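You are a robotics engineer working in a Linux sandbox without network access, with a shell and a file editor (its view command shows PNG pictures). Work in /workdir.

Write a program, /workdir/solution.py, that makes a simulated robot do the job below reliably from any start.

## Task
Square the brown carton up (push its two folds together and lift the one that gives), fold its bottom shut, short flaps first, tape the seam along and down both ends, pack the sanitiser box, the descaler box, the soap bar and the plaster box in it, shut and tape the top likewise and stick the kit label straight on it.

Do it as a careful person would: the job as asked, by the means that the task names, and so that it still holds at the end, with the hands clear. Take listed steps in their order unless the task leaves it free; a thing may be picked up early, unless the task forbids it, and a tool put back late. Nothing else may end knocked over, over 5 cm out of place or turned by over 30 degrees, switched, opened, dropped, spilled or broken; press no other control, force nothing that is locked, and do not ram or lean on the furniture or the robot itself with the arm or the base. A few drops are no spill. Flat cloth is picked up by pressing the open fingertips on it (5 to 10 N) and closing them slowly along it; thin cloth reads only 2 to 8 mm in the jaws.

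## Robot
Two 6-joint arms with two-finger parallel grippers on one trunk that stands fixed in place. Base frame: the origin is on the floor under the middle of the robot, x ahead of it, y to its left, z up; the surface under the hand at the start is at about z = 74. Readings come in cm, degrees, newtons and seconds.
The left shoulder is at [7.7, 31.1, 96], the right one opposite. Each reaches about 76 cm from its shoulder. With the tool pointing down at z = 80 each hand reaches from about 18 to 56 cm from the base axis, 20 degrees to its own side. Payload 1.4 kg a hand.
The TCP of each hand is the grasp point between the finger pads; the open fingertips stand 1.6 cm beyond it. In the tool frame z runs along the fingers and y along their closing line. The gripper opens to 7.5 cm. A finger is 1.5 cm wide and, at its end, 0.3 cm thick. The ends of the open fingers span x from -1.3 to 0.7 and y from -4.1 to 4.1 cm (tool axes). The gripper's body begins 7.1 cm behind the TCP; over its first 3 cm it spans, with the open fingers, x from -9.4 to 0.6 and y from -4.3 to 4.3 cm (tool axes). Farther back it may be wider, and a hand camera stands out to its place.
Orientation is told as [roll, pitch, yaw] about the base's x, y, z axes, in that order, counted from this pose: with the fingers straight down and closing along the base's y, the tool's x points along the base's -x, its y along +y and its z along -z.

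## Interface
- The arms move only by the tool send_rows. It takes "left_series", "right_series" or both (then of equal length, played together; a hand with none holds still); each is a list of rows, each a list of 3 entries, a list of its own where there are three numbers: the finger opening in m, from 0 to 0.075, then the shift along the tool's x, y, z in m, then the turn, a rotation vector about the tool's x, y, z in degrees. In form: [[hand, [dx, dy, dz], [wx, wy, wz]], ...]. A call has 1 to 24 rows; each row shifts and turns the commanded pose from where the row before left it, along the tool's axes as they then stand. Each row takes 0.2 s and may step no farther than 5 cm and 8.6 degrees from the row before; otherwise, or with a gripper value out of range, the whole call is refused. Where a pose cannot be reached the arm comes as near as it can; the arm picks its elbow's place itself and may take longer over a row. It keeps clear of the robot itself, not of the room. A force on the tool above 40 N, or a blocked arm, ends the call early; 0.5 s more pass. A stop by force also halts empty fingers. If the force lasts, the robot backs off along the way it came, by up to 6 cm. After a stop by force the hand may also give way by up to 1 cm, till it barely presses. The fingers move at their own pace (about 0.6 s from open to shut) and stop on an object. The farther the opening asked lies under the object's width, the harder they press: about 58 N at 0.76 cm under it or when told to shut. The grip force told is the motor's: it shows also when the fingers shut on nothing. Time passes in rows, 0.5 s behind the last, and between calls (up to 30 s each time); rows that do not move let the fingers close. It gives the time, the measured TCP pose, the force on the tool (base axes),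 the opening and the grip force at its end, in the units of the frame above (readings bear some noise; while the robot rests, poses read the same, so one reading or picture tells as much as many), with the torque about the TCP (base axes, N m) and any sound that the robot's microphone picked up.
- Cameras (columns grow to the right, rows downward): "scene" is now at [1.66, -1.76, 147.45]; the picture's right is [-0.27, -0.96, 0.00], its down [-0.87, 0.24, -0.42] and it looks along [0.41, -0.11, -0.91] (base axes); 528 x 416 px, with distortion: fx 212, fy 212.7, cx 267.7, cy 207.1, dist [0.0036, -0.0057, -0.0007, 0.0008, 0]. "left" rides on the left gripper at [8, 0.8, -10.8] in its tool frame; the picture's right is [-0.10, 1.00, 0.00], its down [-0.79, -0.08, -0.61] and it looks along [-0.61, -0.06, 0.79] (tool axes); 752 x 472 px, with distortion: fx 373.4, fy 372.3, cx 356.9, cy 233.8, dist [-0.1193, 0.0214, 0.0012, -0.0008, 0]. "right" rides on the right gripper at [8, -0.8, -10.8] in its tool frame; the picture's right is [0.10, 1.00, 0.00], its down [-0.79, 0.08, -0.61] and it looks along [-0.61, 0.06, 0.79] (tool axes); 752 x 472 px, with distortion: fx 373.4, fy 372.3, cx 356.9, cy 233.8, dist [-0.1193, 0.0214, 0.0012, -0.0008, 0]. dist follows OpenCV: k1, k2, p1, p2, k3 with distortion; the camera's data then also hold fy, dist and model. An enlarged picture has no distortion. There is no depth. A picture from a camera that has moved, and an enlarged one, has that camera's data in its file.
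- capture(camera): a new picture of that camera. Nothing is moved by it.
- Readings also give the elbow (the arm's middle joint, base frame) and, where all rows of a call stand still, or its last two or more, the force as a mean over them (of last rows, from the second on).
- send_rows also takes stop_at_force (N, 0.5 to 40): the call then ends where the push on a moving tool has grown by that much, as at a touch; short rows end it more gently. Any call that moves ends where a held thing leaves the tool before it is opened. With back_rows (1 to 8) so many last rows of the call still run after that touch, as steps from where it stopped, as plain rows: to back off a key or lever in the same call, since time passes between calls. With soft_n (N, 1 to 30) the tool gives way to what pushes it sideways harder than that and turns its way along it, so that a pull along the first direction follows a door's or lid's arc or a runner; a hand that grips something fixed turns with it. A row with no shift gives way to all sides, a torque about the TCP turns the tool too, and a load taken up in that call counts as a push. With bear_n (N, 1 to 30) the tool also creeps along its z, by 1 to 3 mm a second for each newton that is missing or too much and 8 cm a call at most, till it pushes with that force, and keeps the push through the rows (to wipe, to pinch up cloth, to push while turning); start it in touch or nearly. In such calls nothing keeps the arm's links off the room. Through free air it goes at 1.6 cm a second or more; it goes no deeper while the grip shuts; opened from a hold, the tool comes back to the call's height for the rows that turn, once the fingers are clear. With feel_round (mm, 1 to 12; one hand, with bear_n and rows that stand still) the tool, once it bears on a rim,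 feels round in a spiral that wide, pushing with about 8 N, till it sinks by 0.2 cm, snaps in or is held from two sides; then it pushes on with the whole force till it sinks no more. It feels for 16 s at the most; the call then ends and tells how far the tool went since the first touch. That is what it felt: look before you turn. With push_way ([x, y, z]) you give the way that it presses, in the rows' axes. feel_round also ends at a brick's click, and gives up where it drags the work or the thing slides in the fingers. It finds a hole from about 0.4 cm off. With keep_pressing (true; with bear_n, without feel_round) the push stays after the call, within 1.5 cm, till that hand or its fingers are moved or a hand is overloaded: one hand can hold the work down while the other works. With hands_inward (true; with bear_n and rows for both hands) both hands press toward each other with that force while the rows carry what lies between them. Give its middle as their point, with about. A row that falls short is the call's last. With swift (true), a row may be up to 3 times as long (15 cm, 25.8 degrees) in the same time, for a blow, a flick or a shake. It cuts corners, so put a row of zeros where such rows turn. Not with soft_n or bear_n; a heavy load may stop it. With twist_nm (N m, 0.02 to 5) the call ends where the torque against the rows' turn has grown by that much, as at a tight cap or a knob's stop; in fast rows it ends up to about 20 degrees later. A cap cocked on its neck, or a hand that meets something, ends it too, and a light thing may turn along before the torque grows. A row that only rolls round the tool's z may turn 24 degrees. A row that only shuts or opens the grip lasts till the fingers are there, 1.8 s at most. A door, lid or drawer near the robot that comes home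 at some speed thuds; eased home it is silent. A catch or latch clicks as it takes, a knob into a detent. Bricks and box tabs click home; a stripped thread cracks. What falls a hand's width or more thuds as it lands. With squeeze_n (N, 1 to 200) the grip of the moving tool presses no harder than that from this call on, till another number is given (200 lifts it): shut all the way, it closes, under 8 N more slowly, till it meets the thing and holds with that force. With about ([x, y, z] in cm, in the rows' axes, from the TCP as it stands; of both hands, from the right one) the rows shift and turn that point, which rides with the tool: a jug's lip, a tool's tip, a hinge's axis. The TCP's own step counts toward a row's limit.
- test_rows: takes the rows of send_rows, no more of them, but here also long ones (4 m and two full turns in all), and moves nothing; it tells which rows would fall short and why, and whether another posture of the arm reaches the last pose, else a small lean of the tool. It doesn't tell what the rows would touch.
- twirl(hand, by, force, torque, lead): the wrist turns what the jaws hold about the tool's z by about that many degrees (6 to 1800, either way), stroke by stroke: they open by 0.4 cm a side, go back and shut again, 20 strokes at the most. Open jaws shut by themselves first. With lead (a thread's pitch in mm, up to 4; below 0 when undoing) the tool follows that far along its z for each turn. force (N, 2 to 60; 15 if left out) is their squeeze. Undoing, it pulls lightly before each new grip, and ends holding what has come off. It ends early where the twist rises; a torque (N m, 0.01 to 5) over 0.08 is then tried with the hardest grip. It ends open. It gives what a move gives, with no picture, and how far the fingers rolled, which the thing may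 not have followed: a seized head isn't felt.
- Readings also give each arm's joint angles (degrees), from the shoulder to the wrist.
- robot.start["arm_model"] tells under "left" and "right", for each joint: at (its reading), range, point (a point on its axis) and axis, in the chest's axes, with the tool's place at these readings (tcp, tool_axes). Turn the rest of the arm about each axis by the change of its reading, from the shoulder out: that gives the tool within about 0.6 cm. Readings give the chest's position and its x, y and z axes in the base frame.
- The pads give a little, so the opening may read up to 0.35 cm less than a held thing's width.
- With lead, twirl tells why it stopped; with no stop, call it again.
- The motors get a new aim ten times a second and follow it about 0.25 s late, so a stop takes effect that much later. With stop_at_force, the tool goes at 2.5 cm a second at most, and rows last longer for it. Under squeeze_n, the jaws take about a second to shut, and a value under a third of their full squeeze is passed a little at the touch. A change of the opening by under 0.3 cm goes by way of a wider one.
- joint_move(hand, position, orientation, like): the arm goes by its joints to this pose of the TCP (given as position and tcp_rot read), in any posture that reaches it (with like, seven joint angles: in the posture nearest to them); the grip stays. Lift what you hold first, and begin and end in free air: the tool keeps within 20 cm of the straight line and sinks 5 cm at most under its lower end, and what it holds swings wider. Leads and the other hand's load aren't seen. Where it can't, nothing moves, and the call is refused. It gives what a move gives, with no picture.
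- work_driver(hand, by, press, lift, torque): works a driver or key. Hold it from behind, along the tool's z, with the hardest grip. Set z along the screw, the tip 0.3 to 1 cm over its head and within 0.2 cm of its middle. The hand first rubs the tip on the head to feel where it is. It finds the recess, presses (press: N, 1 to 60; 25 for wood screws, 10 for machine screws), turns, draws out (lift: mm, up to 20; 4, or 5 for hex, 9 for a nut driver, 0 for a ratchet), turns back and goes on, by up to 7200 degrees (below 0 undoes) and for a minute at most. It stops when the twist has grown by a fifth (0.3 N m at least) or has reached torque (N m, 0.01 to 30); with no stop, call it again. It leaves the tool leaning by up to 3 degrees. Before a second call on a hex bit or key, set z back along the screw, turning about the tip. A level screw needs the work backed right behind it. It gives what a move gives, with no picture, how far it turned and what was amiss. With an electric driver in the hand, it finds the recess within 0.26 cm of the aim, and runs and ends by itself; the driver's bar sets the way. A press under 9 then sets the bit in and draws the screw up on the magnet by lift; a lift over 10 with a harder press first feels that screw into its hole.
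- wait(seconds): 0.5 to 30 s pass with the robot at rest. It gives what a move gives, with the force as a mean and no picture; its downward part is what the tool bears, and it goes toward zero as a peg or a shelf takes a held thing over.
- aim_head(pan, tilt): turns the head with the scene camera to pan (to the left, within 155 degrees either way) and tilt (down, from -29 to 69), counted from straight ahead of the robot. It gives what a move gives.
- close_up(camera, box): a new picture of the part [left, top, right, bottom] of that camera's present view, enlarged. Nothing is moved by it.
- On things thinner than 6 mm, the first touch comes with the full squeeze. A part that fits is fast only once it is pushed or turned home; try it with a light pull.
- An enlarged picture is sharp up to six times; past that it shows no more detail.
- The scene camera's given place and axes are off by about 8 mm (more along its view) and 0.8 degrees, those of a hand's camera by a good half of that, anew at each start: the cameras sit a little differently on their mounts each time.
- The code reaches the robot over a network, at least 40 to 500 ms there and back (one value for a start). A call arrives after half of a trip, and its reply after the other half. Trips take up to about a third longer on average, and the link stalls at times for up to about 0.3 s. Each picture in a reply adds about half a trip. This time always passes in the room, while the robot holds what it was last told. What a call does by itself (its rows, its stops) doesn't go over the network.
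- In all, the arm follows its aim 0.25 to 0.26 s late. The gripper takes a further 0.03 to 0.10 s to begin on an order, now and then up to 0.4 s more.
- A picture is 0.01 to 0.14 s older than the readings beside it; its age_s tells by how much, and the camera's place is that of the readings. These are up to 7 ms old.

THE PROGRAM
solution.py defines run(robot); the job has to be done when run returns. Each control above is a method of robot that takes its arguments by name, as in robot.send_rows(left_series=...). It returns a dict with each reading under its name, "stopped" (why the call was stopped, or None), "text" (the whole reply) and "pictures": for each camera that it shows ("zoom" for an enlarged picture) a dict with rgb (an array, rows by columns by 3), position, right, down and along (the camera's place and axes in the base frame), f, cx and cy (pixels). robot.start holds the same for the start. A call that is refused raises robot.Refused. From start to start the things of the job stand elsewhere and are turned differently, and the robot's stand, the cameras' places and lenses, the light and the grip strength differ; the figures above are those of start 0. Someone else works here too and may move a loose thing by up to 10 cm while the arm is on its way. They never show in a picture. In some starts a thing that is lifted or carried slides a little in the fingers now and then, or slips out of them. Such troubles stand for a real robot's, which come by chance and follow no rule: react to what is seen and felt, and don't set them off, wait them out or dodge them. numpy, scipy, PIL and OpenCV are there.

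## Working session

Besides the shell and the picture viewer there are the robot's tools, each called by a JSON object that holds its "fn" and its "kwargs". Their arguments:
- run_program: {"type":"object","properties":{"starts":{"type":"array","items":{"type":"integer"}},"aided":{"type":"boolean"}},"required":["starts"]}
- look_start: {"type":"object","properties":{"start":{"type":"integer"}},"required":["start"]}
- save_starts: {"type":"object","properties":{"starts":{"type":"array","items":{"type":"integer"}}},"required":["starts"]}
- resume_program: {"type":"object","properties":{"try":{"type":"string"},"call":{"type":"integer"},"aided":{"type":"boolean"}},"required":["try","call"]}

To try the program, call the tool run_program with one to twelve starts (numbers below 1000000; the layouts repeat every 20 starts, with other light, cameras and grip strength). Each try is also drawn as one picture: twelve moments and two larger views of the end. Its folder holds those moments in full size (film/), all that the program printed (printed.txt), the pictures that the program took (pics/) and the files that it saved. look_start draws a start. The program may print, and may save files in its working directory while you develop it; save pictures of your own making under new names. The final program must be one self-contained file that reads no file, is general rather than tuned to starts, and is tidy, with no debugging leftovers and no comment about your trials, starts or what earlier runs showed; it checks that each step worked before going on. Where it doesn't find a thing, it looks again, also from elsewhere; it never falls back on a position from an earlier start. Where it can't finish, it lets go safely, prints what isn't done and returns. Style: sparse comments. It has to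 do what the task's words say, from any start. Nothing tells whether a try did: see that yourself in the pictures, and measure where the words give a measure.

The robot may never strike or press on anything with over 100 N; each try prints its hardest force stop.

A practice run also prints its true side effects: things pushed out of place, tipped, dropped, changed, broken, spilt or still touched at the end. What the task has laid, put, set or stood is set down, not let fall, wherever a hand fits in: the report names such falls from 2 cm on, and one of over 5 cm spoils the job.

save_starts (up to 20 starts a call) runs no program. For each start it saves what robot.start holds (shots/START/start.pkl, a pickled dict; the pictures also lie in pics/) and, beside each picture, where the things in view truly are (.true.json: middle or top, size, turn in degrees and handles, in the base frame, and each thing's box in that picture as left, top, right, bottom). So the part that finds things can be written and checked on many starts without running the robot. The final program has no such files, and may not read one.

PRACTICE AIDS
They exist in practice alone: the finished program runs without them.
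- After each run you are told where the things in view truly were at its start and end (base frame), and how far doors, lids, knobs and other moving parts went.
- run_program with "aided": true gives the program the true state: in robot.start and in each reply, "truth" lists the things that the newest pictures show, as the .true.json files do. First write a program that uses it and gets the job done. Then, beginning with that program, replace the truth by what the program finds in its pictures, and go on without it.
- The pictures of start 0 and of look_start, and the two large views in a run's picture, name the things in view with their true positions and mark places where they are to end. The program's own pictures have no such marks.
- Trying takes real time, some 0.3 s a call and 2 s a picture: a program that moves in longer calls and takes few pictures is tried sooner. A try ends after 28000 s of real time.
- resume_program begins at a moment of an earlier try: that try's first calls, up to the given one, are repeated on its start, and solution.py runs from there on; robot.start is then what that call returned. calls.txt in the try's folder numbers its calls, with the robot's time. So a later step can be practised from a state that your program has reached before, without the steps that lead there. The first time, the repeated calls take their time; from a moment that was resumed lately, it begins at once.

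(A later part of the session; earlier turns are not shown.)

View /workdir/view/a.png

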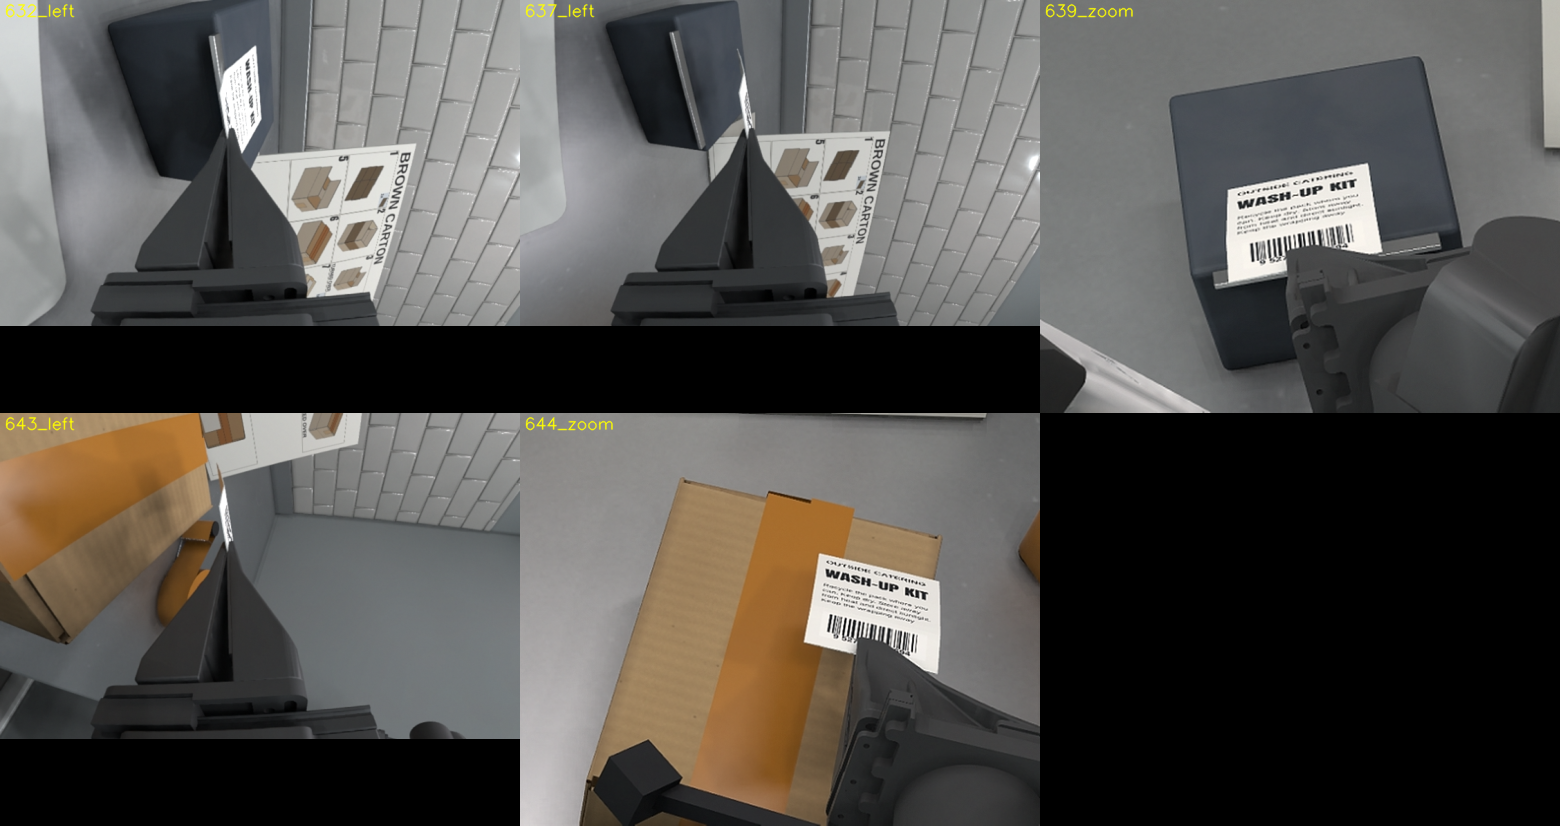

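```bash
cd /workdir; ls; wc -l src/*.py dev/*.py tools/*
```

```text
dev
pics
runs
shots
solution.py
src
start0
tools
view
  142 src/a_kin.py
  143 src/b_motion.py
  106 src/c_room.py
   76 dev/dbg.py
   52 dev/exp_square.py
   28 dev/exp_stand.py
  340 dev/flow.py
   58 dev/kin.py
   63 dev/lib.py
   16 dev/runner.py
   14 tools/bp.py
   26 tools/dry.py
   11 tools/film.py
   12 tools/fit.py
   27 tools/fitlim.py
    3 tools/go.sh
    8 tools/h.py
    6 tools/last.sh
   18 tools/mont.py
   31 tools/plan.py
   22 tools/reach.py
    6 tools/rec.py
   11 tools/s2.py
   15 tools/s3.py
   12 tools/s4.py
   14 tools/s5.py
   29 tools/s6.py
   24 tools/s7.py
   28 tools/s8.py
   20 tools/s9.py
    9 tools/sheet.py
   22 tools/standup.py
    7 tools/tips.py
 1399 total
```

```bash
cd /workdir; cat dev/flow.py
```

```text
def lean(toward,angle,x): return frame(unit(toward)*sin(angle)-Z*cos(angle),x)
def see_flat(b):
    c=b.truth()['C']; return Place(vec(*c['centre'])-10*Rz(c['yaw'])@X,c['yaw'])
def see_box(b):
    c,R=dbg.pose(b.truth()); yaw=wrap(bearing(R[:,0]),180); P('   box',c.round(1),round(yaw),'tilt',round(np.degrees(np.arccos(min(1,abs(R[2,1])))))); return Place(c,yaw)

def crack(b):
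    at=see_flat(b); S,A=at.u,at.v
    RL=Rz(-45)@Ry(-30)@DOWN
    RR=lambda l: lean(A,l,-S)
    d=unit(at(17,1)-at(22,-12))
    H=lambda f: tip(at(17,1,1.2),RL,-11*Z-f*d)
    b.move(left=[tip(at(-5,0,18),RL,g=0),tip(at(17,1,4),RL)],right=[tip(at(24,-8,18),Rz(-45)@Ry(-15)@DOWN,g=0),tip(at(22,-13.7,3),RR(0),g=0)],hold=2)
    b.settle(LEFT,RIGHT)
    b.move(left=tip(at(17,1,1),RL),right=tip(at(22,-13.7,0),RR(0),(0,0,-1)),step=1)
    b.move(left=[H(0),H(3)],step=.7)
    b.move(right=[tip(at(22,-12.3),RR(0),-Z),tip(at(22,-12.2),RR(0),3*d-Z)],step=.5)
    b.move(right=[tip(at(22,-11.9,0),RR(38),5*d)],step=1)
    fs=lambda a: np.interp(a,[0,35,65,80],[5,3,2,2])
    ft=lambda a: np.interp(a,[0,13,80],[0,3.5,7])
    b.move(right=[tip(at(22,-5-6.8*cos(a),.3+6.8*sin(a)),RR(38),fs(a)*(d*cos(a)-Z*sin(a))+ft(a)*(d*sin(a)+Z*cos(a))) for a in (6,13,20,28,36,44)],step=.7)
    b.call('wait',seconds=3); b.truth()
    b.move(right=tip(at(22,-12.5,3.6),RR(38)),step=1)
    b.move(left=[tip(at(17,1,1),RL),tip(at(10,0,8),RL)],right=tip(at(25,-14,8),RR(25)),step=2)

def square(b):
    at=see_flat(b); S,A=at.u,at.v
    dl=Rz(-20)@A
    RP=lean(dl,50,Rz(90)@dl)
    Rr=lambda l: lean(-S,l,-A)
    a0=-4
    P2=lambda th,r=14: at(20+r*cos(th),a0,.35+r*sin(th))
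    b.move(left=[tip(at(12,-14,8),RP),tip(at(17,-13.5,2.2),RP)],right=[tip(at(35.5,-8,9),Rr(10)),tip(at(35.5,a0,4),Rr(20))]); b.settle(LEFT,RIGHT)
    b.move(left=[tip(at(17.3,-10.2,1),RP),tip(at(17.3,-10.2,.3),RP,-2*Z)],right=tip(at(35.5,a0,.1),Rr(20)),step=1)
    Pn=lambda F: tip(at(17.3,-10.2,.3),RP,-12*Z+F)
    b.move(left=Pn(ZERO),step=1)
    e=unit(at(17.3,-9)-at(34,a0))
    b.move(left=Pn(-3*e),right=tip(at(34,a0,.1),Rr(20),5*e),step=.5)
    def W(th,k=1):
        t=e*sin(th)+Z*cos(th); r=e*cos(th)-Z*sin(th)
        F=np.interp(th,[0,45,90],[5,4,1])*r+np.interp(th,[0,25,135],[1,3,4])*t
        p=P2(th)+.4*S*np.interp(th,[0,60],[0,1])-Z*np.interp(th,[0,15,90],[.5,1,1.5]) if th<95 else P2(th,12.5)+.6*(S*sin(th)-Z*cos(th))
        return tip(p,Rr(np.interp(th,[0,60,100],[20,10,20])),k*F)
    b.move(right=[W(th) for th in (10,25,45,65,85,100,115,128,137)],step=.8); b.truth()
    b.call('wait',seconds=5)
    b.move(right=[W(th,0) for th in (128,115,100,85,75)],step=.8)
    b.move(left=[tip(at(17.3,-10.2,.6),RP),tip(at(16,-15,4),RP)],step=1)
    b.move(left=tip(at(12,-16,14),lean(Rz(-45)@A,45,Rz(45)@A)),right=Way(vec(38,-36,98),DOWN))


def pinch(end,side,splay,beta,along,flip,r=4.6):
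    "TCP pose in the carton's axes for a pinch of a long flap"
    out=end*Y*cos(splay)+side*Z*sin(splay)
    z=-out*cos(beta)+X*sin(beta); y=flip*np.cross(out,X)
    return vec(along,end*5.05,side*7.17)+r*out,np.column_stack([np.cross(y,z),y,z])
def room(b,name,ways):
    return min(b.hands[name].arm.solve(w.p,w.R)[1] for w in ways)
def carry(b,paths,grips):
    G=lambda g,c,R,back=0,grip=None: Way(c+R@(g[0]-back*g[1][:,2]),R@g[1],grip=grip)
    sc=[(room(b,n,[G(g,*poses[0],6),G(g,*poses[-1],5)]+[G(g,*p) for p in poses]),n,i,k) for k,poses in enumerate(paths) for i,g in enumerate(grips) for n in HANDS]
    s,name,i,k=max(sc); g=grips[i]; poses=paths[k]; P('   carry',name,i,k,round(s))
    M=lambda ways,**k: b.move(**{name:ways},**k)
    first=G(g,*poses[0],6,4)
    M([first._replace(p=vec(*first.p[:2],max(first.p[2],100))),first]); M(G(g,*poses[0]),step=1.5,hold=2); b.settle(name)
    b.truth(); b.set_grip(name,0); b.truth()
    M([G(g,*p) for p in poses[1:-1]],hold=2,step=2); b.settle(name); b.truth()
    M(G(g,poses[-1][0]-.4*Z,poses[-1][1]),step=.7,hold=2); b.truth()
    b.set_grip(name,3); M(G(g,*poses[-1],5),step=1.5)
    return name
def low(R): return TABLE+abs(R[2])@vec(10.4,12.2,7.4)
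def park(b,*names):
    b.move(**{n:Way(vec(34,(20 if n==LEFT else -36),102),Rz(-20 if n==LEFT else 0)@Ry(-15)@DOWN) for n in names})
def stand(b,SPOT=None):
    SPOT=SPOT or globals()['SPOT']
    T=b.truth(); y0=T['C']['yaw']; c=vec(*T['C']['centre'])+7.17*Z
    c1=vec(*SPOT[:2],86.2); poses=[(c,Rz(y0))]
    for t in np.linspace(0,1,9):
        R=Rz(y0+t*(SPOT[2]-y0))@Rx(-90*t); p=c+(c1-c)*t; p[2]=low(R)+2; poses.append((p,R))
    poses.append((c1,R))
    sp=-T['back bottom flap']['now']
    park(b,carry(b,[poses],[pinch(-1,1,sp,be,-2,1) for be in (60,50,40,30,20,0)]))
    see_box(b)
def swivel(b,x,y,yaw):
    T=b.truth(); c,R=dbg.pose(T); end=1 if R[2,1]>0 else -1
    y0=bearing(R[:,0]); R=Rz(y0)@Rx(90*end); c1=vec(x,y,c[2]); paths=[]
    d=wrap(yaw-y0,180)
    for turn in d,d-180*np.sign(d):
        paths.append([(c,R)]+[(c+(c1-c)*t+1.5*Z,Rz(turn*t)@R) for t in np.linspace(0,1,7)]+[(c1,Rz(turn)@R)])
    grips=[pinch(end,side,-T[k]['now'],be,0,fl) for side,nm in ((1,'back'),(-1,'front')) for k in [nm+(' top' if end>0 else ' bottom')+' flap'] if k in T for be in (-15,0,15) for fl in (1,-1)]
    park(b,carry(b,paths,grips)); see_box(b)
SPOT=(43,-17,-25); ACROSS=(42,-12,-85)
def along(b): swivel(b,*SPOT)

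def easiest(b,n,options,make):
    return max(options,key=lambda o:min(14,room(b,n,make(o))))
def fingertip(h): return h.p+1.4*h.R[:,2]
class Flap:
    def __init__(s,at,inn,half,rim,side=0):
        s.inn=inn; s.hinge=at(0,0,rim)+side*(at.v if abs(half)>9 else at.u)-half*inn
    def normal(s,ph): return s.inn*cos(ph)-Z*sin(ph)
    def point(s,ph,r,gap=0): return s.hinge+r*(s.inn*sin(ph)+Z*cos(ph))-gap*s.normal(ph)
    def angle(s,p):
        d=p-s.hinge; return np.degrees(np.arctan2(d@s.inn,d[2])+np.arcsin(.5/max(1,np.hypot(d@s.inn,d[2]))))
def press_flap(b,n,flap,R,ph,end,f,brace,r=5.3):
    o=LEFT if n==RIGHT else RIGHT
    for _ in range(10):
        goal=min(ph+24,end); way=min(90,ph+14)
        b.move(**{n:tip(flap.point(goal,np.interp(goal,(90,130),(r,r-1)),.5),R(goal),f*flap.normal(way)),o:brace(f*cos(way))},step=.6)
        now=flap.angle(fingertip(b.hands[n]))
        T=b.truth(False); P('   ',round(goal),round(now),round(norm(fingertip(b.hands[n])-flap.hinge),1),round(f,1),[round(t['now']) for k,t in T.items() if 'flap' in k and abs(t['now'])>5],T.get('C',{}).get('centre'),round(T.get('left wall',{}).get('now',0)))
        if now>end-5: break
        if now<min(ph+10,end): f+=1.2
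        ph=max(now,ph)
    else: raise Trouble('flap')
    return now
def over(flap,R,start): return [tip(flap.point(start,9,3),R(start),g=0),tip(flap.point(start,5.3,3),R(start),g=0)]
def off(flap,R): return [tip(flap.point(*a),R(a[0])) for a in ((90,5.3,.5),(75,5.3,1.5),(45,5.3,3.5),(20,8,3))]
def pick_lean(b,n,flap,options,start,end):
    return easiest(b,n,options,lambda R:over(flap,R,start)+[tip(flap.point(ph,5.3),R(ph)) for ph in np.linspace(start,end,5)])
def leaning(e,az,first,last=None):
    d=Rz(az)@e
    return lambda ph: lean(d,np.interp(ph,(10,70),(first,last or first)),-e)
def wall(flap,R,f=0,gap=.6,z=-1.2): return tip(flap.point(0,z,gap),R,f*flap.inn,0)
def clip_on(flap,e,ph,beta,back=0,F=ZERO,g=None,r=4.6):
    R=frame(e*sin(beta)-cos(beta)*(flap.point(ph,1)-flap.hinge),-e); p=flap.point(ph,r)-back*R[:,2]
    return Way(p,R,F,np.cross(flap.hinge-p,F),g)
def clip(b,n,flap,way,ph,to,betas):
    beta=easiest(b,n,betas,lambda be:[clip_on(flap,way,ph,be,7),clip_on(flap,way,to,be)]); P('   beta',beta)
    K=lambda ph,**k: clip_on(flap,way,ph,beta,**k)
    up=K(ph,back=7,g=4); M=lambda w,**k: b.move(**{n:w},**k)
    M(b.hands[n].swing(up._replace(p=up.p+2*Z),up)); M(K(ph),step=2); b.settle(n); b.set_grip(n,0,squeeze_n=200)
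    M(K(to,F=-5*Z),step=1)
    def release():
        M(K(to)); b.set_grip(n,4); M(K(to,back=7),step=2); park(b,n)
    return (lambda F: K(to,F=F-5*Z)),release
def fold(b,n,flap,options,start,deep,f,hold,grip=0,now=0):
    R=pick_lean(b,n,flap,options,start,deep); up,down=[w._replace(grip=grip) for w in over(flap,R,start)]
    M=lambda w,**k: b.move(**{n:w},**k)
    M(b.hands[n].swing(up._replace(p=vec(*up.p[:2],max(up.p[2],flap.hinge[2]+10.5))),up)); M(down,step=2); b.settle(n)
    M(tip(flap.point(start,5.3,.5),R(start)),step=1)
    press_flap(b,n,flap,R,max(0,start) if start>-25 else start,deep,f,lambda f:hold(-f*flap.inn))
    b.call('wait',seconds=5); b.truth()
    M(off(flap,R) if deep>90 else [tip(flap.point(0,5.3,2),R(0)),tip(flap.point(-10,8,3),R(0))],step=1.5)
def first_flap(b,rim=16.9,near=0):
    park(b,LEFT,RIGHT); at=see_box(b); e,m=at.u,at.v
    hold,release=clip(b,RIGHT,Flap(at,-e,10.17,rim,-1),m,0,0,(20,30,40,50)); at=see_box(b)
    if near<-25: fold(b,LEFT,Flap(at,e,10.17,rim,2),[lambda ph,R=lean(Rz(az)@e,l,m):R for l,az in ((52,-15),(58,-25))],near,30,3.5,hold)
    fold(b,LEFT,Flap(at,e,10.17,rim,0),[leaning(e,az,l,k) for l,k,az in ((52,40,-15),(55,45,-25))],-5,125,4.5,hold)
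    park(b,LEFT); release()
def short_flaps(b,rim=16.9,deep=143,now=-23,near=60):
    at=see_box(b); e,m=at.u,at.v
    hold,release=clip(b,LEFT,Flap(at,-m,7.17,rim+.35,2),e,now,-30,(40,50,60)); at=see_box(b)
    fold(b,RIGHT,Flap(at,e,10.17,rim,0),[leaning(e,15,15)],near,deep,4.5,hold)
    fold(b,RIGHT,Flap(at,-e,10.17,rim,1),[leaning(e,az,l,24) for l,az in ((30,0),(38,8),(45,12),(52,15))],-10,deep,4.5,hold)
    park(b,RIGHT); release()
def long_flaps(b,rim=17.25):
    for n,o,start in (LEFT,RIGHT,-32),(RIGHT,LEFT,-15):
        at=see_box(b); e,m=at.u,at.v
        F={LEFT:Flap(at,-m,7.17,rim,-2),RIGHT:Flap(at,m,7.17,rim,-2)}
        Rs={LEFT:[frame(-k*m+j*e-Z,-e) for k,j in ((.6,.7),(.7,1),(.9,1.3))],RIGHT:[frame(.6*m+.25*e-Z,-X)]}
        R=pick_lean(b,n,F[n],[lambda ph,R=R:R for R in Rs[n]],start,90)
        B=easiest(b,o,Rs[o],lambda R:[wall(F[o],R,gap=5,z=7),wall(F[o],R)])
        up,down=over(F[n],R,start)
        b.move(**{n:b.hands[n].swing(up),o:b.hands[o].swing(wall(F[o],B,gap=6,z=8))})
        b.move(**{n:down,o:wall(F[o],B,gap=4)},step=2); b.settle(LEFT,RIGHT)
        b.move(**{n:tip(F[n].point(start,5.3,.5),R(0)),o:wall(F[o],B)},step=1)
        press_flap(b,n,F[n],R,start+15,90,6.5,lambda f:wall(F[o],B,f),r=5.8)
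        b.call('wait',seconds=3); b.truth()
        b.move(**{n:off(F[n],R),o:[wall(F[o],B,gap=4)]*3+[wall(F[o],B,gap=6,z=7)]},step=1.5)
    park(b,LEFT,RIGHT); see_box(b)
TILT=25; GU=4
def gun_way(roller,e,gam,F=ZERO,grip=None):
    m=Rz(90)@e; u=e*cos(gam)-Z*sin(gam); v=Z*cos(gam)+e*sin(gam)
    arm=(23.3-GU)*u-3.2*v
    return Way(roller-arm,frame(m*cos(TILT)+u*sin(TILT),u),F+4.5*Z,np.cross(arm,F)+np.cross(6*u,4.5*Z),grip)
def lying(at,z,sx,load=0,grip=None):
    t=TILT if sx>0 else 10
    return Way(at(GU if sx>0 else 2,0,2.2+z),frame(-Z*cos(t)+at.u*sin(t),sx*at.u),load*4.5*Z,load*np.cross(7*at.u,4.5*Z),grip)
def grab(b,at,sx):
    b.move(right=b.right.swing(lying(at,12,sx,grip=5),lying(at,6,sx))); b.settle(RIGHT)
    b.move(right=lying(at,0,sx),step=1.5); b.settle(RIGHT); b.set_grip(RIGHT,0,squeeze_n=200); P('   grip',b.right.opening)
def drop(b,at,sx):
    b.move(right=lying(at,2,sx,1),step=1.5); b.settle(RIGHT)
    b.move(right=[lying(at,0,sx,1),lying(at,0,sx)],step=.7,hold=1); b.set_grip(RIGHT,5)
    b.move(right=lying(at,10,sx))
HOME=Place((38.3,-47.4),8); REST=Place((41,-55),60)
def take_gun(b):
    grab(b,HOME,-1); b.move(right=lying(HOME,3,-1,1),step=1.5); b.move(right=lying(REST,3,-1,1),step=2); drop(b,REST,-1)
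    grab(b,REST,1); b.move(right=lying(REST,14,1,1),step=2,hold=2)
def hold(b,top=17.6):
    at=see_box(b); b.extra={'at':(at.o,at.yaw)}
    d=Rz(-15)@at.u; R=lean(d,45,-d)
    H=lambda z,f=0,g=6: tip(at(-4,0,top+z),R,-f*Z,g)
    b.move(left=b.left.swing(H(10),H(6))); b.settle(LEFT)
    b.move(left=[H(3,3),H(0,12),H(0,17)],step=1,hold=2); b.truth()
def aim(b,top=17.4):
    at=Place(*b.extra['at'])
    w=gun_way(at(14,0,top-3),at.u,70); q=b.right.arm.solve(w.p,w.R)[0]; p,R=b.right.arm.pose(q-vec(20,0,0,0,0,0))
    ws=b.right.swing(w._replace(p=p,R=R),w)
    if os.getcwd()=='/tmp/dry':
        for w in ws: P('  roller',(w.p+w.R@vec(17.5,-3.2,8)).round(),round(b.right.arm.solve(w.p,w.R)[1]))
    b.move(right=ws,step=2); b.settle(RIGHT)
def tape(b,top=17.4,g0=70,g1=44,f=5.3):
    at=Place(*b.extra['at']); e=at.u; h=b.right
    G=lambda a,z,gam,F=ZERO: gun_way(at(a,0,top+z),e,gam,F)
    w=G(0,0,g0); arm=w.R.T@(at(0,0,top)-w.p)
    def go(ways,k=.7,**o):
        b.move(right=ways,step=k,**o)
        c=at.R.T@(h.p+h.R@arm-at(0,0,top)); T=b.truth(False); g=h.goal
        P('   goal',(at.R.T@(g.p+g.R@arm-at(0,0,top))).round(1),'is',c.round(1),T.get('C',{}).get('centre'),' '.join(b.heard)); return c[0],c[2]
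    z=-4.2; go(G(13,z,g0),1.5,hold=2); b.settle(RIGHT)
    a,_=go([G(11.65,z,g0),G(11.65,z,g0,-f*e)],.4,hold=3); far=np.clip(a,9.5,14)
    a,_=go(G(far,z,g0,-f*e),.4,hold=3)
    a,_=go(G(far,-2.5,g0,-f*e),.4)
    a,_=go(G(far,-.5,g0,-f*e),.4); far=min(a,far)
    a,z=go(G(far,2,g0,-3*e),.4,hold=1)
    a,z=go(G(min(a,far-2.5),1.3,g0,-6*Z),.5,hold=1); z=np.clip(z,-1,3.5)
    a,z=go(G(far-4.5,z,g0,-6*Z),.5,hold=1); z=np.clip(z,-1,3.5)
    R=easiest(b,LEFT,[frame(-k*at.v+j*e-Z,-e) for k,j in ((.8,.5),(1,.8),(1.3,1.1))],lambda R:[tip(at(1,5,top+z),R) for z in (0,4)])
    b.move(left=[b.left.goal._replace(force=ZERO,torque=ZERO),Way(b.left.goal.p+2*Z-e),Way(b.left.goal.p+3*Z+6*at.v)],step=1.5); b.truth()
    b.move(left=[tip(at(1,5,top+3),R,g=0),tip(at(1,5,top),R),tip(at(1,5,top),R,-14*Z)],step=1.5); b.truth()
    go(G(far-13,z,55,-6*Z)); x=far-19; a,z=go(G(x,z,g1,-6*Z)); level=np.clip(z,-1,3.5)
    for _ in range(9):
        x-=.7; a,z=go(G(x,level,g1,-5*Z),hold=1)
        if z<level-.7: break
    else: raise Trouble('edge')
    near=far-23.3; P('   near',round(near,1),'level',round(level,1))
    a,z=go([G(near,level-1.3,g1,2*e-3*Z),G(near,level-2.5,g1,f*e)])
    go(G(near,level-6,g1,f*e),.5,hold=2)
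    go(G(near,level-6,g1+10,f*e))
    go(G(near-2,level-5,g1+6),1); go(G(near-3,5,60),1)
def gun_down(b,top=17.4):
    at=Place(*b.extra['at'])
    b.move(left=[b.left.goal._replace(force=ZERO,torque=ZERO),Way(b.left.goal.p+6*Z+6*at.v)],step=1.5)
    park(b,LEFT)
    w=b.right.goal; p,R=b.right.arm.pose(b.right.arm.solve(w.p,w.R)[0]-vec(45,0,0,0,0,0))
    b.move(right=b.right.swing(w._replace(p=p,R=R),lying(REST,14,1,1)),step=2); drop(b,REST,1)
    park(b,RIGHT); b.zoom(at(-2,0,14),55); look_far(b)
def eye_way(b,n,eye,target):
    d=unit(target-eye); C=frame(vec(-.61,0,.79),X); best=[]
    for k,t in [(k,t) for k in range(0,360,15) for t in (-15,0,15)]:
        R=frame(d,Z)@Rz(k)@Ry(t)@C.T; p=eye-R@vec(8,0,-10.8)
        best.append((min(b.hands[n].arm.solve(p,R)[1],15)+min(p[2]-80,0)*5-abs(t)/10,k,t,Way(p,R)))
    return max(best)[3]
def look_far(b):
    b.move(right=b.right.swing(eye_way(b,RIGHT,vec(55,-44,98),vec(52,-21,88))),hold=1); b.call('capture',camera='right')
def rolled(h,p,d,q6):
    R=frame(d,-X)
    for _ in range(4): R=R@Rz(-h.arm.side*ROLL*(q6-h.arm.solve(tip(p,R).p,R)[0][5]))
    return R
ROLL=-1
def flip(b,f=7.5,z0=11):
    park(b,LEFT,RIGHT); at=see_box(b); e,m=at.u,at.v; S={LEFT:1,RIGHT:-1}
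    def W(n,d,z,q6,F=0,gap=0):
        p=at(0,S[n]*(7.35+gap),z); return tip(p,rolled(b.hands[n],p,d,q6),-F*S[n]*m,0)
    Q=np.linspace(-98,98,5)
    D={n:easiest(b,n,[-S[n]*m+j*e-k*Z for k,j in ((.55,0),(.5,.25),(.4,.4),(.3,.5))],lambda d:[W(n,d,z,q*.8) for z,q in [(z0,Q[0]),(6.4,Q[-1])]+[(17,q) for q in Q]]) for n in HANDS}
    P(D)
    def go(z,q,F=f,gap=0,**o):
        b.move(**{n:W(n,D[n],z,q,F,gap) for n in HANDS},**o)
        c,Q=dbg.pose(b.truth(False)); up=at.R.T@Q[:,1]
        P('   ',z,q,*[(at.R.T@(fingertip(b.hands[n])-at.o)).round(1) for n in HANDS],'c',(at.R.T@(c-at.o)).round(1),'turn',round(np.degrees(np.arctan2(-up[0],-up[2]))),round(np.degrees(np.arcsin(up[1]))),b.heard or '', *([b.hands[n].R[:,0].round(1) for n in HANDS] if os.getcwd()=='/tmp/dry' else []))
    b.move(**{n:b.hands[n].swing(W(n,D[n],21,Q[0],gap=5)) for n in HANDS}); go(z0,Q[0],0,3,step=2); b.settle(*HANDS)
    go(z0,Q[0],0,0,step=1); go(z0,Q[0],step=.7,hold=2); go(17,Q[0],step=1)
    for q in Q[1:]: go(17,q,step=2)
    at0=at
    for t in (.33,.67,1):
        at=Place(at0.o+t*(vec(*SPOT[:2],TABLE)-at0.o),at0.yaw+t*(SPOT[2]-at0.yaw)); m=at.v; go(15,q,step=1)
    go(12,q,step=1); go(8,q,step=1); go(6,q,step=1)
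    go(6,q,0,0,step=1); go(6,q,0,4,step=1.5); go(21,q,0,6); see_box(b)
def splay(b,rim=9.9):
    at=see_box(b); e,m=at.u,at.v
    hold,release=clip(b,RIGHT,Flap(at,-e,10.17,rim,-1),m,0,0,(20,30,40,50)); at=see_box(b)
    fold(b,LEFT,Flap(at,-e,-10.17,rim,0),[leaning(-m,0,l) for l in (20,30,40)],0,110,4.5,lambda F:hold(F*.5-4*Z))
    park(b,LEFT); release(); see_box(b)
GOODS={'sanitiser box':(8.2,4.6,3.6),'descaler box':(7.8,4.4,3.0),'soap bar':(7.5,4.6,2.6),'plaster box':(7.0,4.2,2.8)}
def see_good(b,name):
    t=b.truth(False)[name]; P('   ',name,t['centre'],t['yaw'],t.get('tilt')); return vec(*t['centre']),t['yaw']
def on_good(c,yaw,size,s,l,up=0,g=None):
    d=Rz(yaw)@X; return Way(c+s*d+(size[2]/2-.2+up)*Z,lean(d,l,-d),grip=g)
def world(b,near=-55):
    T=b.truth(False); at=see_box(b)
    b.things['carton']=[at.block((-10.4,10.4),(-7.4,7.4),(0,17.4)),at.block((-16.4,-10),(-7,7),(10,14.5))]
    b.things['feeder']=[Place((57.5,16.2),13).block((-1.5,10.5),(-6,6),(0,7.5))]
    b.things['gun']=[REST.block((-6.3,25),(-4.5,8),(0,6))]
    for k,size in GOODS.items():
        if k in T: b.things[k]=[Block(vec(*T[k]['centre']),Rz(T[k]['yaw']),vec(*size)/2)]
    return at
def pick(b,n,name,c,yaw,size,s,l):
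    G=lambda up,g=None: on_good(c,yaw,size,s,l,up,g); M=lambda w,**k: b.move(**{n:w},**k); h=b.hands[n]
    b.travel(n,G(6,7.5)); M(G(3),step=2); b.settle(n); M(G(0),step=1); b.settle(n); b.set_grip(n,0,squeeze_n=20); P('    grip',h.opening)
    w=G(0); b.loads[n]=np.array([np.r_[w.R.T@(c+k*Rz(yaw)@X-w.p),2.6] for k in (-2,2)]); del b.things[name]
    M(G(6),step=2)
def relay(b,name):
    world(b); size=GOODS[name]; c,yaw=see_good(b,name); c1=vec(35,3,TABLE+size[2]/2)
    yaw,l,y1=b.choose(LEFT,[(yaw+k,l,y1) for l in (0,10,20,30) for k in (0,180) for y1 in (20,0,-20)],lambda o:[on_good(p,y,size,0,o[1],up,7.5) for p,y in ((c,o[0]),(c1,o[2])) for up in (0,6)],skip=('table',name)); P('   ',yaw,l,y1)
    pick(b,LEFT,name,c,yaw,size,0,l); G=lambda up,g=None: on_good(c1,y1,size,0,l,up,g)
    b.travel(LEFT,G(6)); b.move(left=G(2),step=2); b.settle(LEFT); b.move(left=G(-.2),step=1,hold=1); b.set_grip(LEFT,7); b.move(left=G(6)); b.loads[LEFT]=np.zeros((0,4))
    b.travel(LEFT,Way(vec(34,28,102),DOWN)); return (c1,y1) if os.getcwd()=='/tmp/dry' else see_good(b,name)
def pack(b):
    for name,(a,row) in zip(GOODS,((2.2,1),(2.6,-1),(-5.9,-1),(-6.1,1))):
        c,yaw=relay(b,name); size=GOODS[name]; world(b); s,l=(1.5-size[0]/2,10) if a>0 else (size[0]/2-1.7,0)
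        yaw=b.choose(RIGHT,(yaw,yaw+180),lambda y:[on_good(c,y,size,s,l,up) for up in (0,6)],skip=('table',name))
        pick(b,RIGHT,name,c,yaw,size,s,l); at=see_box(b)
        def G(a,k,up,g=None):
            c=at(a,3.1*row*k,.8+size[2]/2+.4*k+up); w=on_good(c,at.yaw,size,s,l,g=g); Q=rot(13*row*k*at.u)
            return w._replace(p=c+Q@(w.p-c),R=Q@w.R)
        a0=min(a,-2.5-s)
        def show(): h=b.right; P('     tcp',(at.R.T@(h.p-at.o)).round(1),'err',(at.R.T@(h.p-h.goal.p)).round(1),h.force.round(),(dbg.pose(b.truth(False))[0]-at.o).round(1))
        b.travel(RIGHT,G(a0,0,20)); b.move(right=G(a0,0,17),step=2); b.settle(RIGHT)
        b.move(right=[G(a0,0,7),G(a0,1,4.3)],step=1); b.settle(RIGHT); show()
        b.move(right=[G(a0,1,1),G(a,1,1)],step=1,hold=1); show(); b.move(right=G(a,1,-.3),step=.7,hold=1); show()
        b.set_grip(RIGHT,size[1]+1.2); b.move(right=[G(a,1,4.3),G(a0,0,7)],step=1); show(); b.move(right=G(a0,0,18),step=2); b.loads[RIGHT]=np.zeros((0,4))
        b.travel(RIGHT,Way(vec(30,-40,100),DOWN)); T=b.truth(False)
        P('   in',[(at.R.T@(vec(*T[k]['centre'])-at.o)).round(1) for k in GOODS if k in T and norm(vec(*T[k]['centre'])-at.o)<12])
    b.zoom(at(0,0,5),50)
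def top1(b): b.set_grip(RIGHT,4,squeeze_n=200); first_flap(b,9.9,-72)
def top2(b): short_flaps(b,9.9,now=0); b.zoom(see_box(b)(0,0,10),45)
def top3(b): long_flaps(b,10.3)
def top4(b): grab(b,REST,1); b.move(right=lying(REST,14,1,1),step=2,hold=2); hold(b,10.8); aim(b,10.6)
def top5(b): tape(b,10.6)
def top6(b): gun_down(b,10.6)
def shut(b):
    at=see_box(b); b.things['carton']=[at.block((-10.4,10.4),(-7.4,7.4),(0,10.7))]
    b.things['feeder']=[FEED.block((-1.5,10.5),(-6,6),(0,7.5))]; b.things['gun']=[REST.block((-6.3,25),(-4.5,8),(0,6))]; return at
FEED=Place((57.5,16.2),13)
def label_way(at,a,bb,z,pitch,side,g=None,F=ZERO):
    return Way(at(a,bb,z),frame(at.u*cos(pitch)-Z*sin(pitch),side*at.v),F,grip=g)
def label1(b):
    at=shut(b); b.travel(RIGHT,Way(vec(25,-48,100),DOWN)); b.travel(LEFT,Way(vec(25,45,100),DOWN)); b.zoom(FEED(1,0,7.5),25); b.zoom(vec(77,-14,87),70)
    side=b.choose(LEFT,(1,-1),lambda s:[label_way(FEED,-3.5,0,7.5,20,s),label_way(at,-3.5,3.6,11.5,25,s)],skip=('feeder','carton')); P('side',side)
    b.travel(LEFT,label_way(FEED,-9,0,7.5,20,side,3),hold=1); b.settle(LEFT); b.call('capture',camera='left'); b.extra['side']=side
def lab(b,at):
    t=b.truth(False).get('kit label'); P('    label',t and (at.local(t['centre']).round(1),round(wrap(t['yaw']+90-at.yaw)),t['tilt']),'tip',at.local(fingertip(b.left)).round(1),b.left.opening,b.heard)
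def label2(b):
    at=shut(b); s=b.extra['side']; L=lambda at,a,bb,z,p=20,g=None,F=ZERO: tip(at(a,bb,z),label_way(at,0,0,0,p,s).R,F,g)
    b.move(left=L(FEED,-3.2,0,7.5),step=1); b.settle(LEFT); lab(b,FEED); b.set_grip(LEFT,0,squeeze_n=200); lab(b,FEED); b.call('capture',camera='left')
    for a,z in (-3.4,8.5),(-4,10),(-5,12),(-7,15): b.move(left=L(FEED,a,0,z),step=.7); lab(b,FEED)
    b.call('capture',camera='left'); b.zoom(FEED(-2,0,12),30)
    b.travel(LEFT,L(at,-3.2,-3.6,19)); b.settle(LEFT); lab(b,at); b.call('capture',camera='left'); b.zoom(at(0,0,14),40)
```

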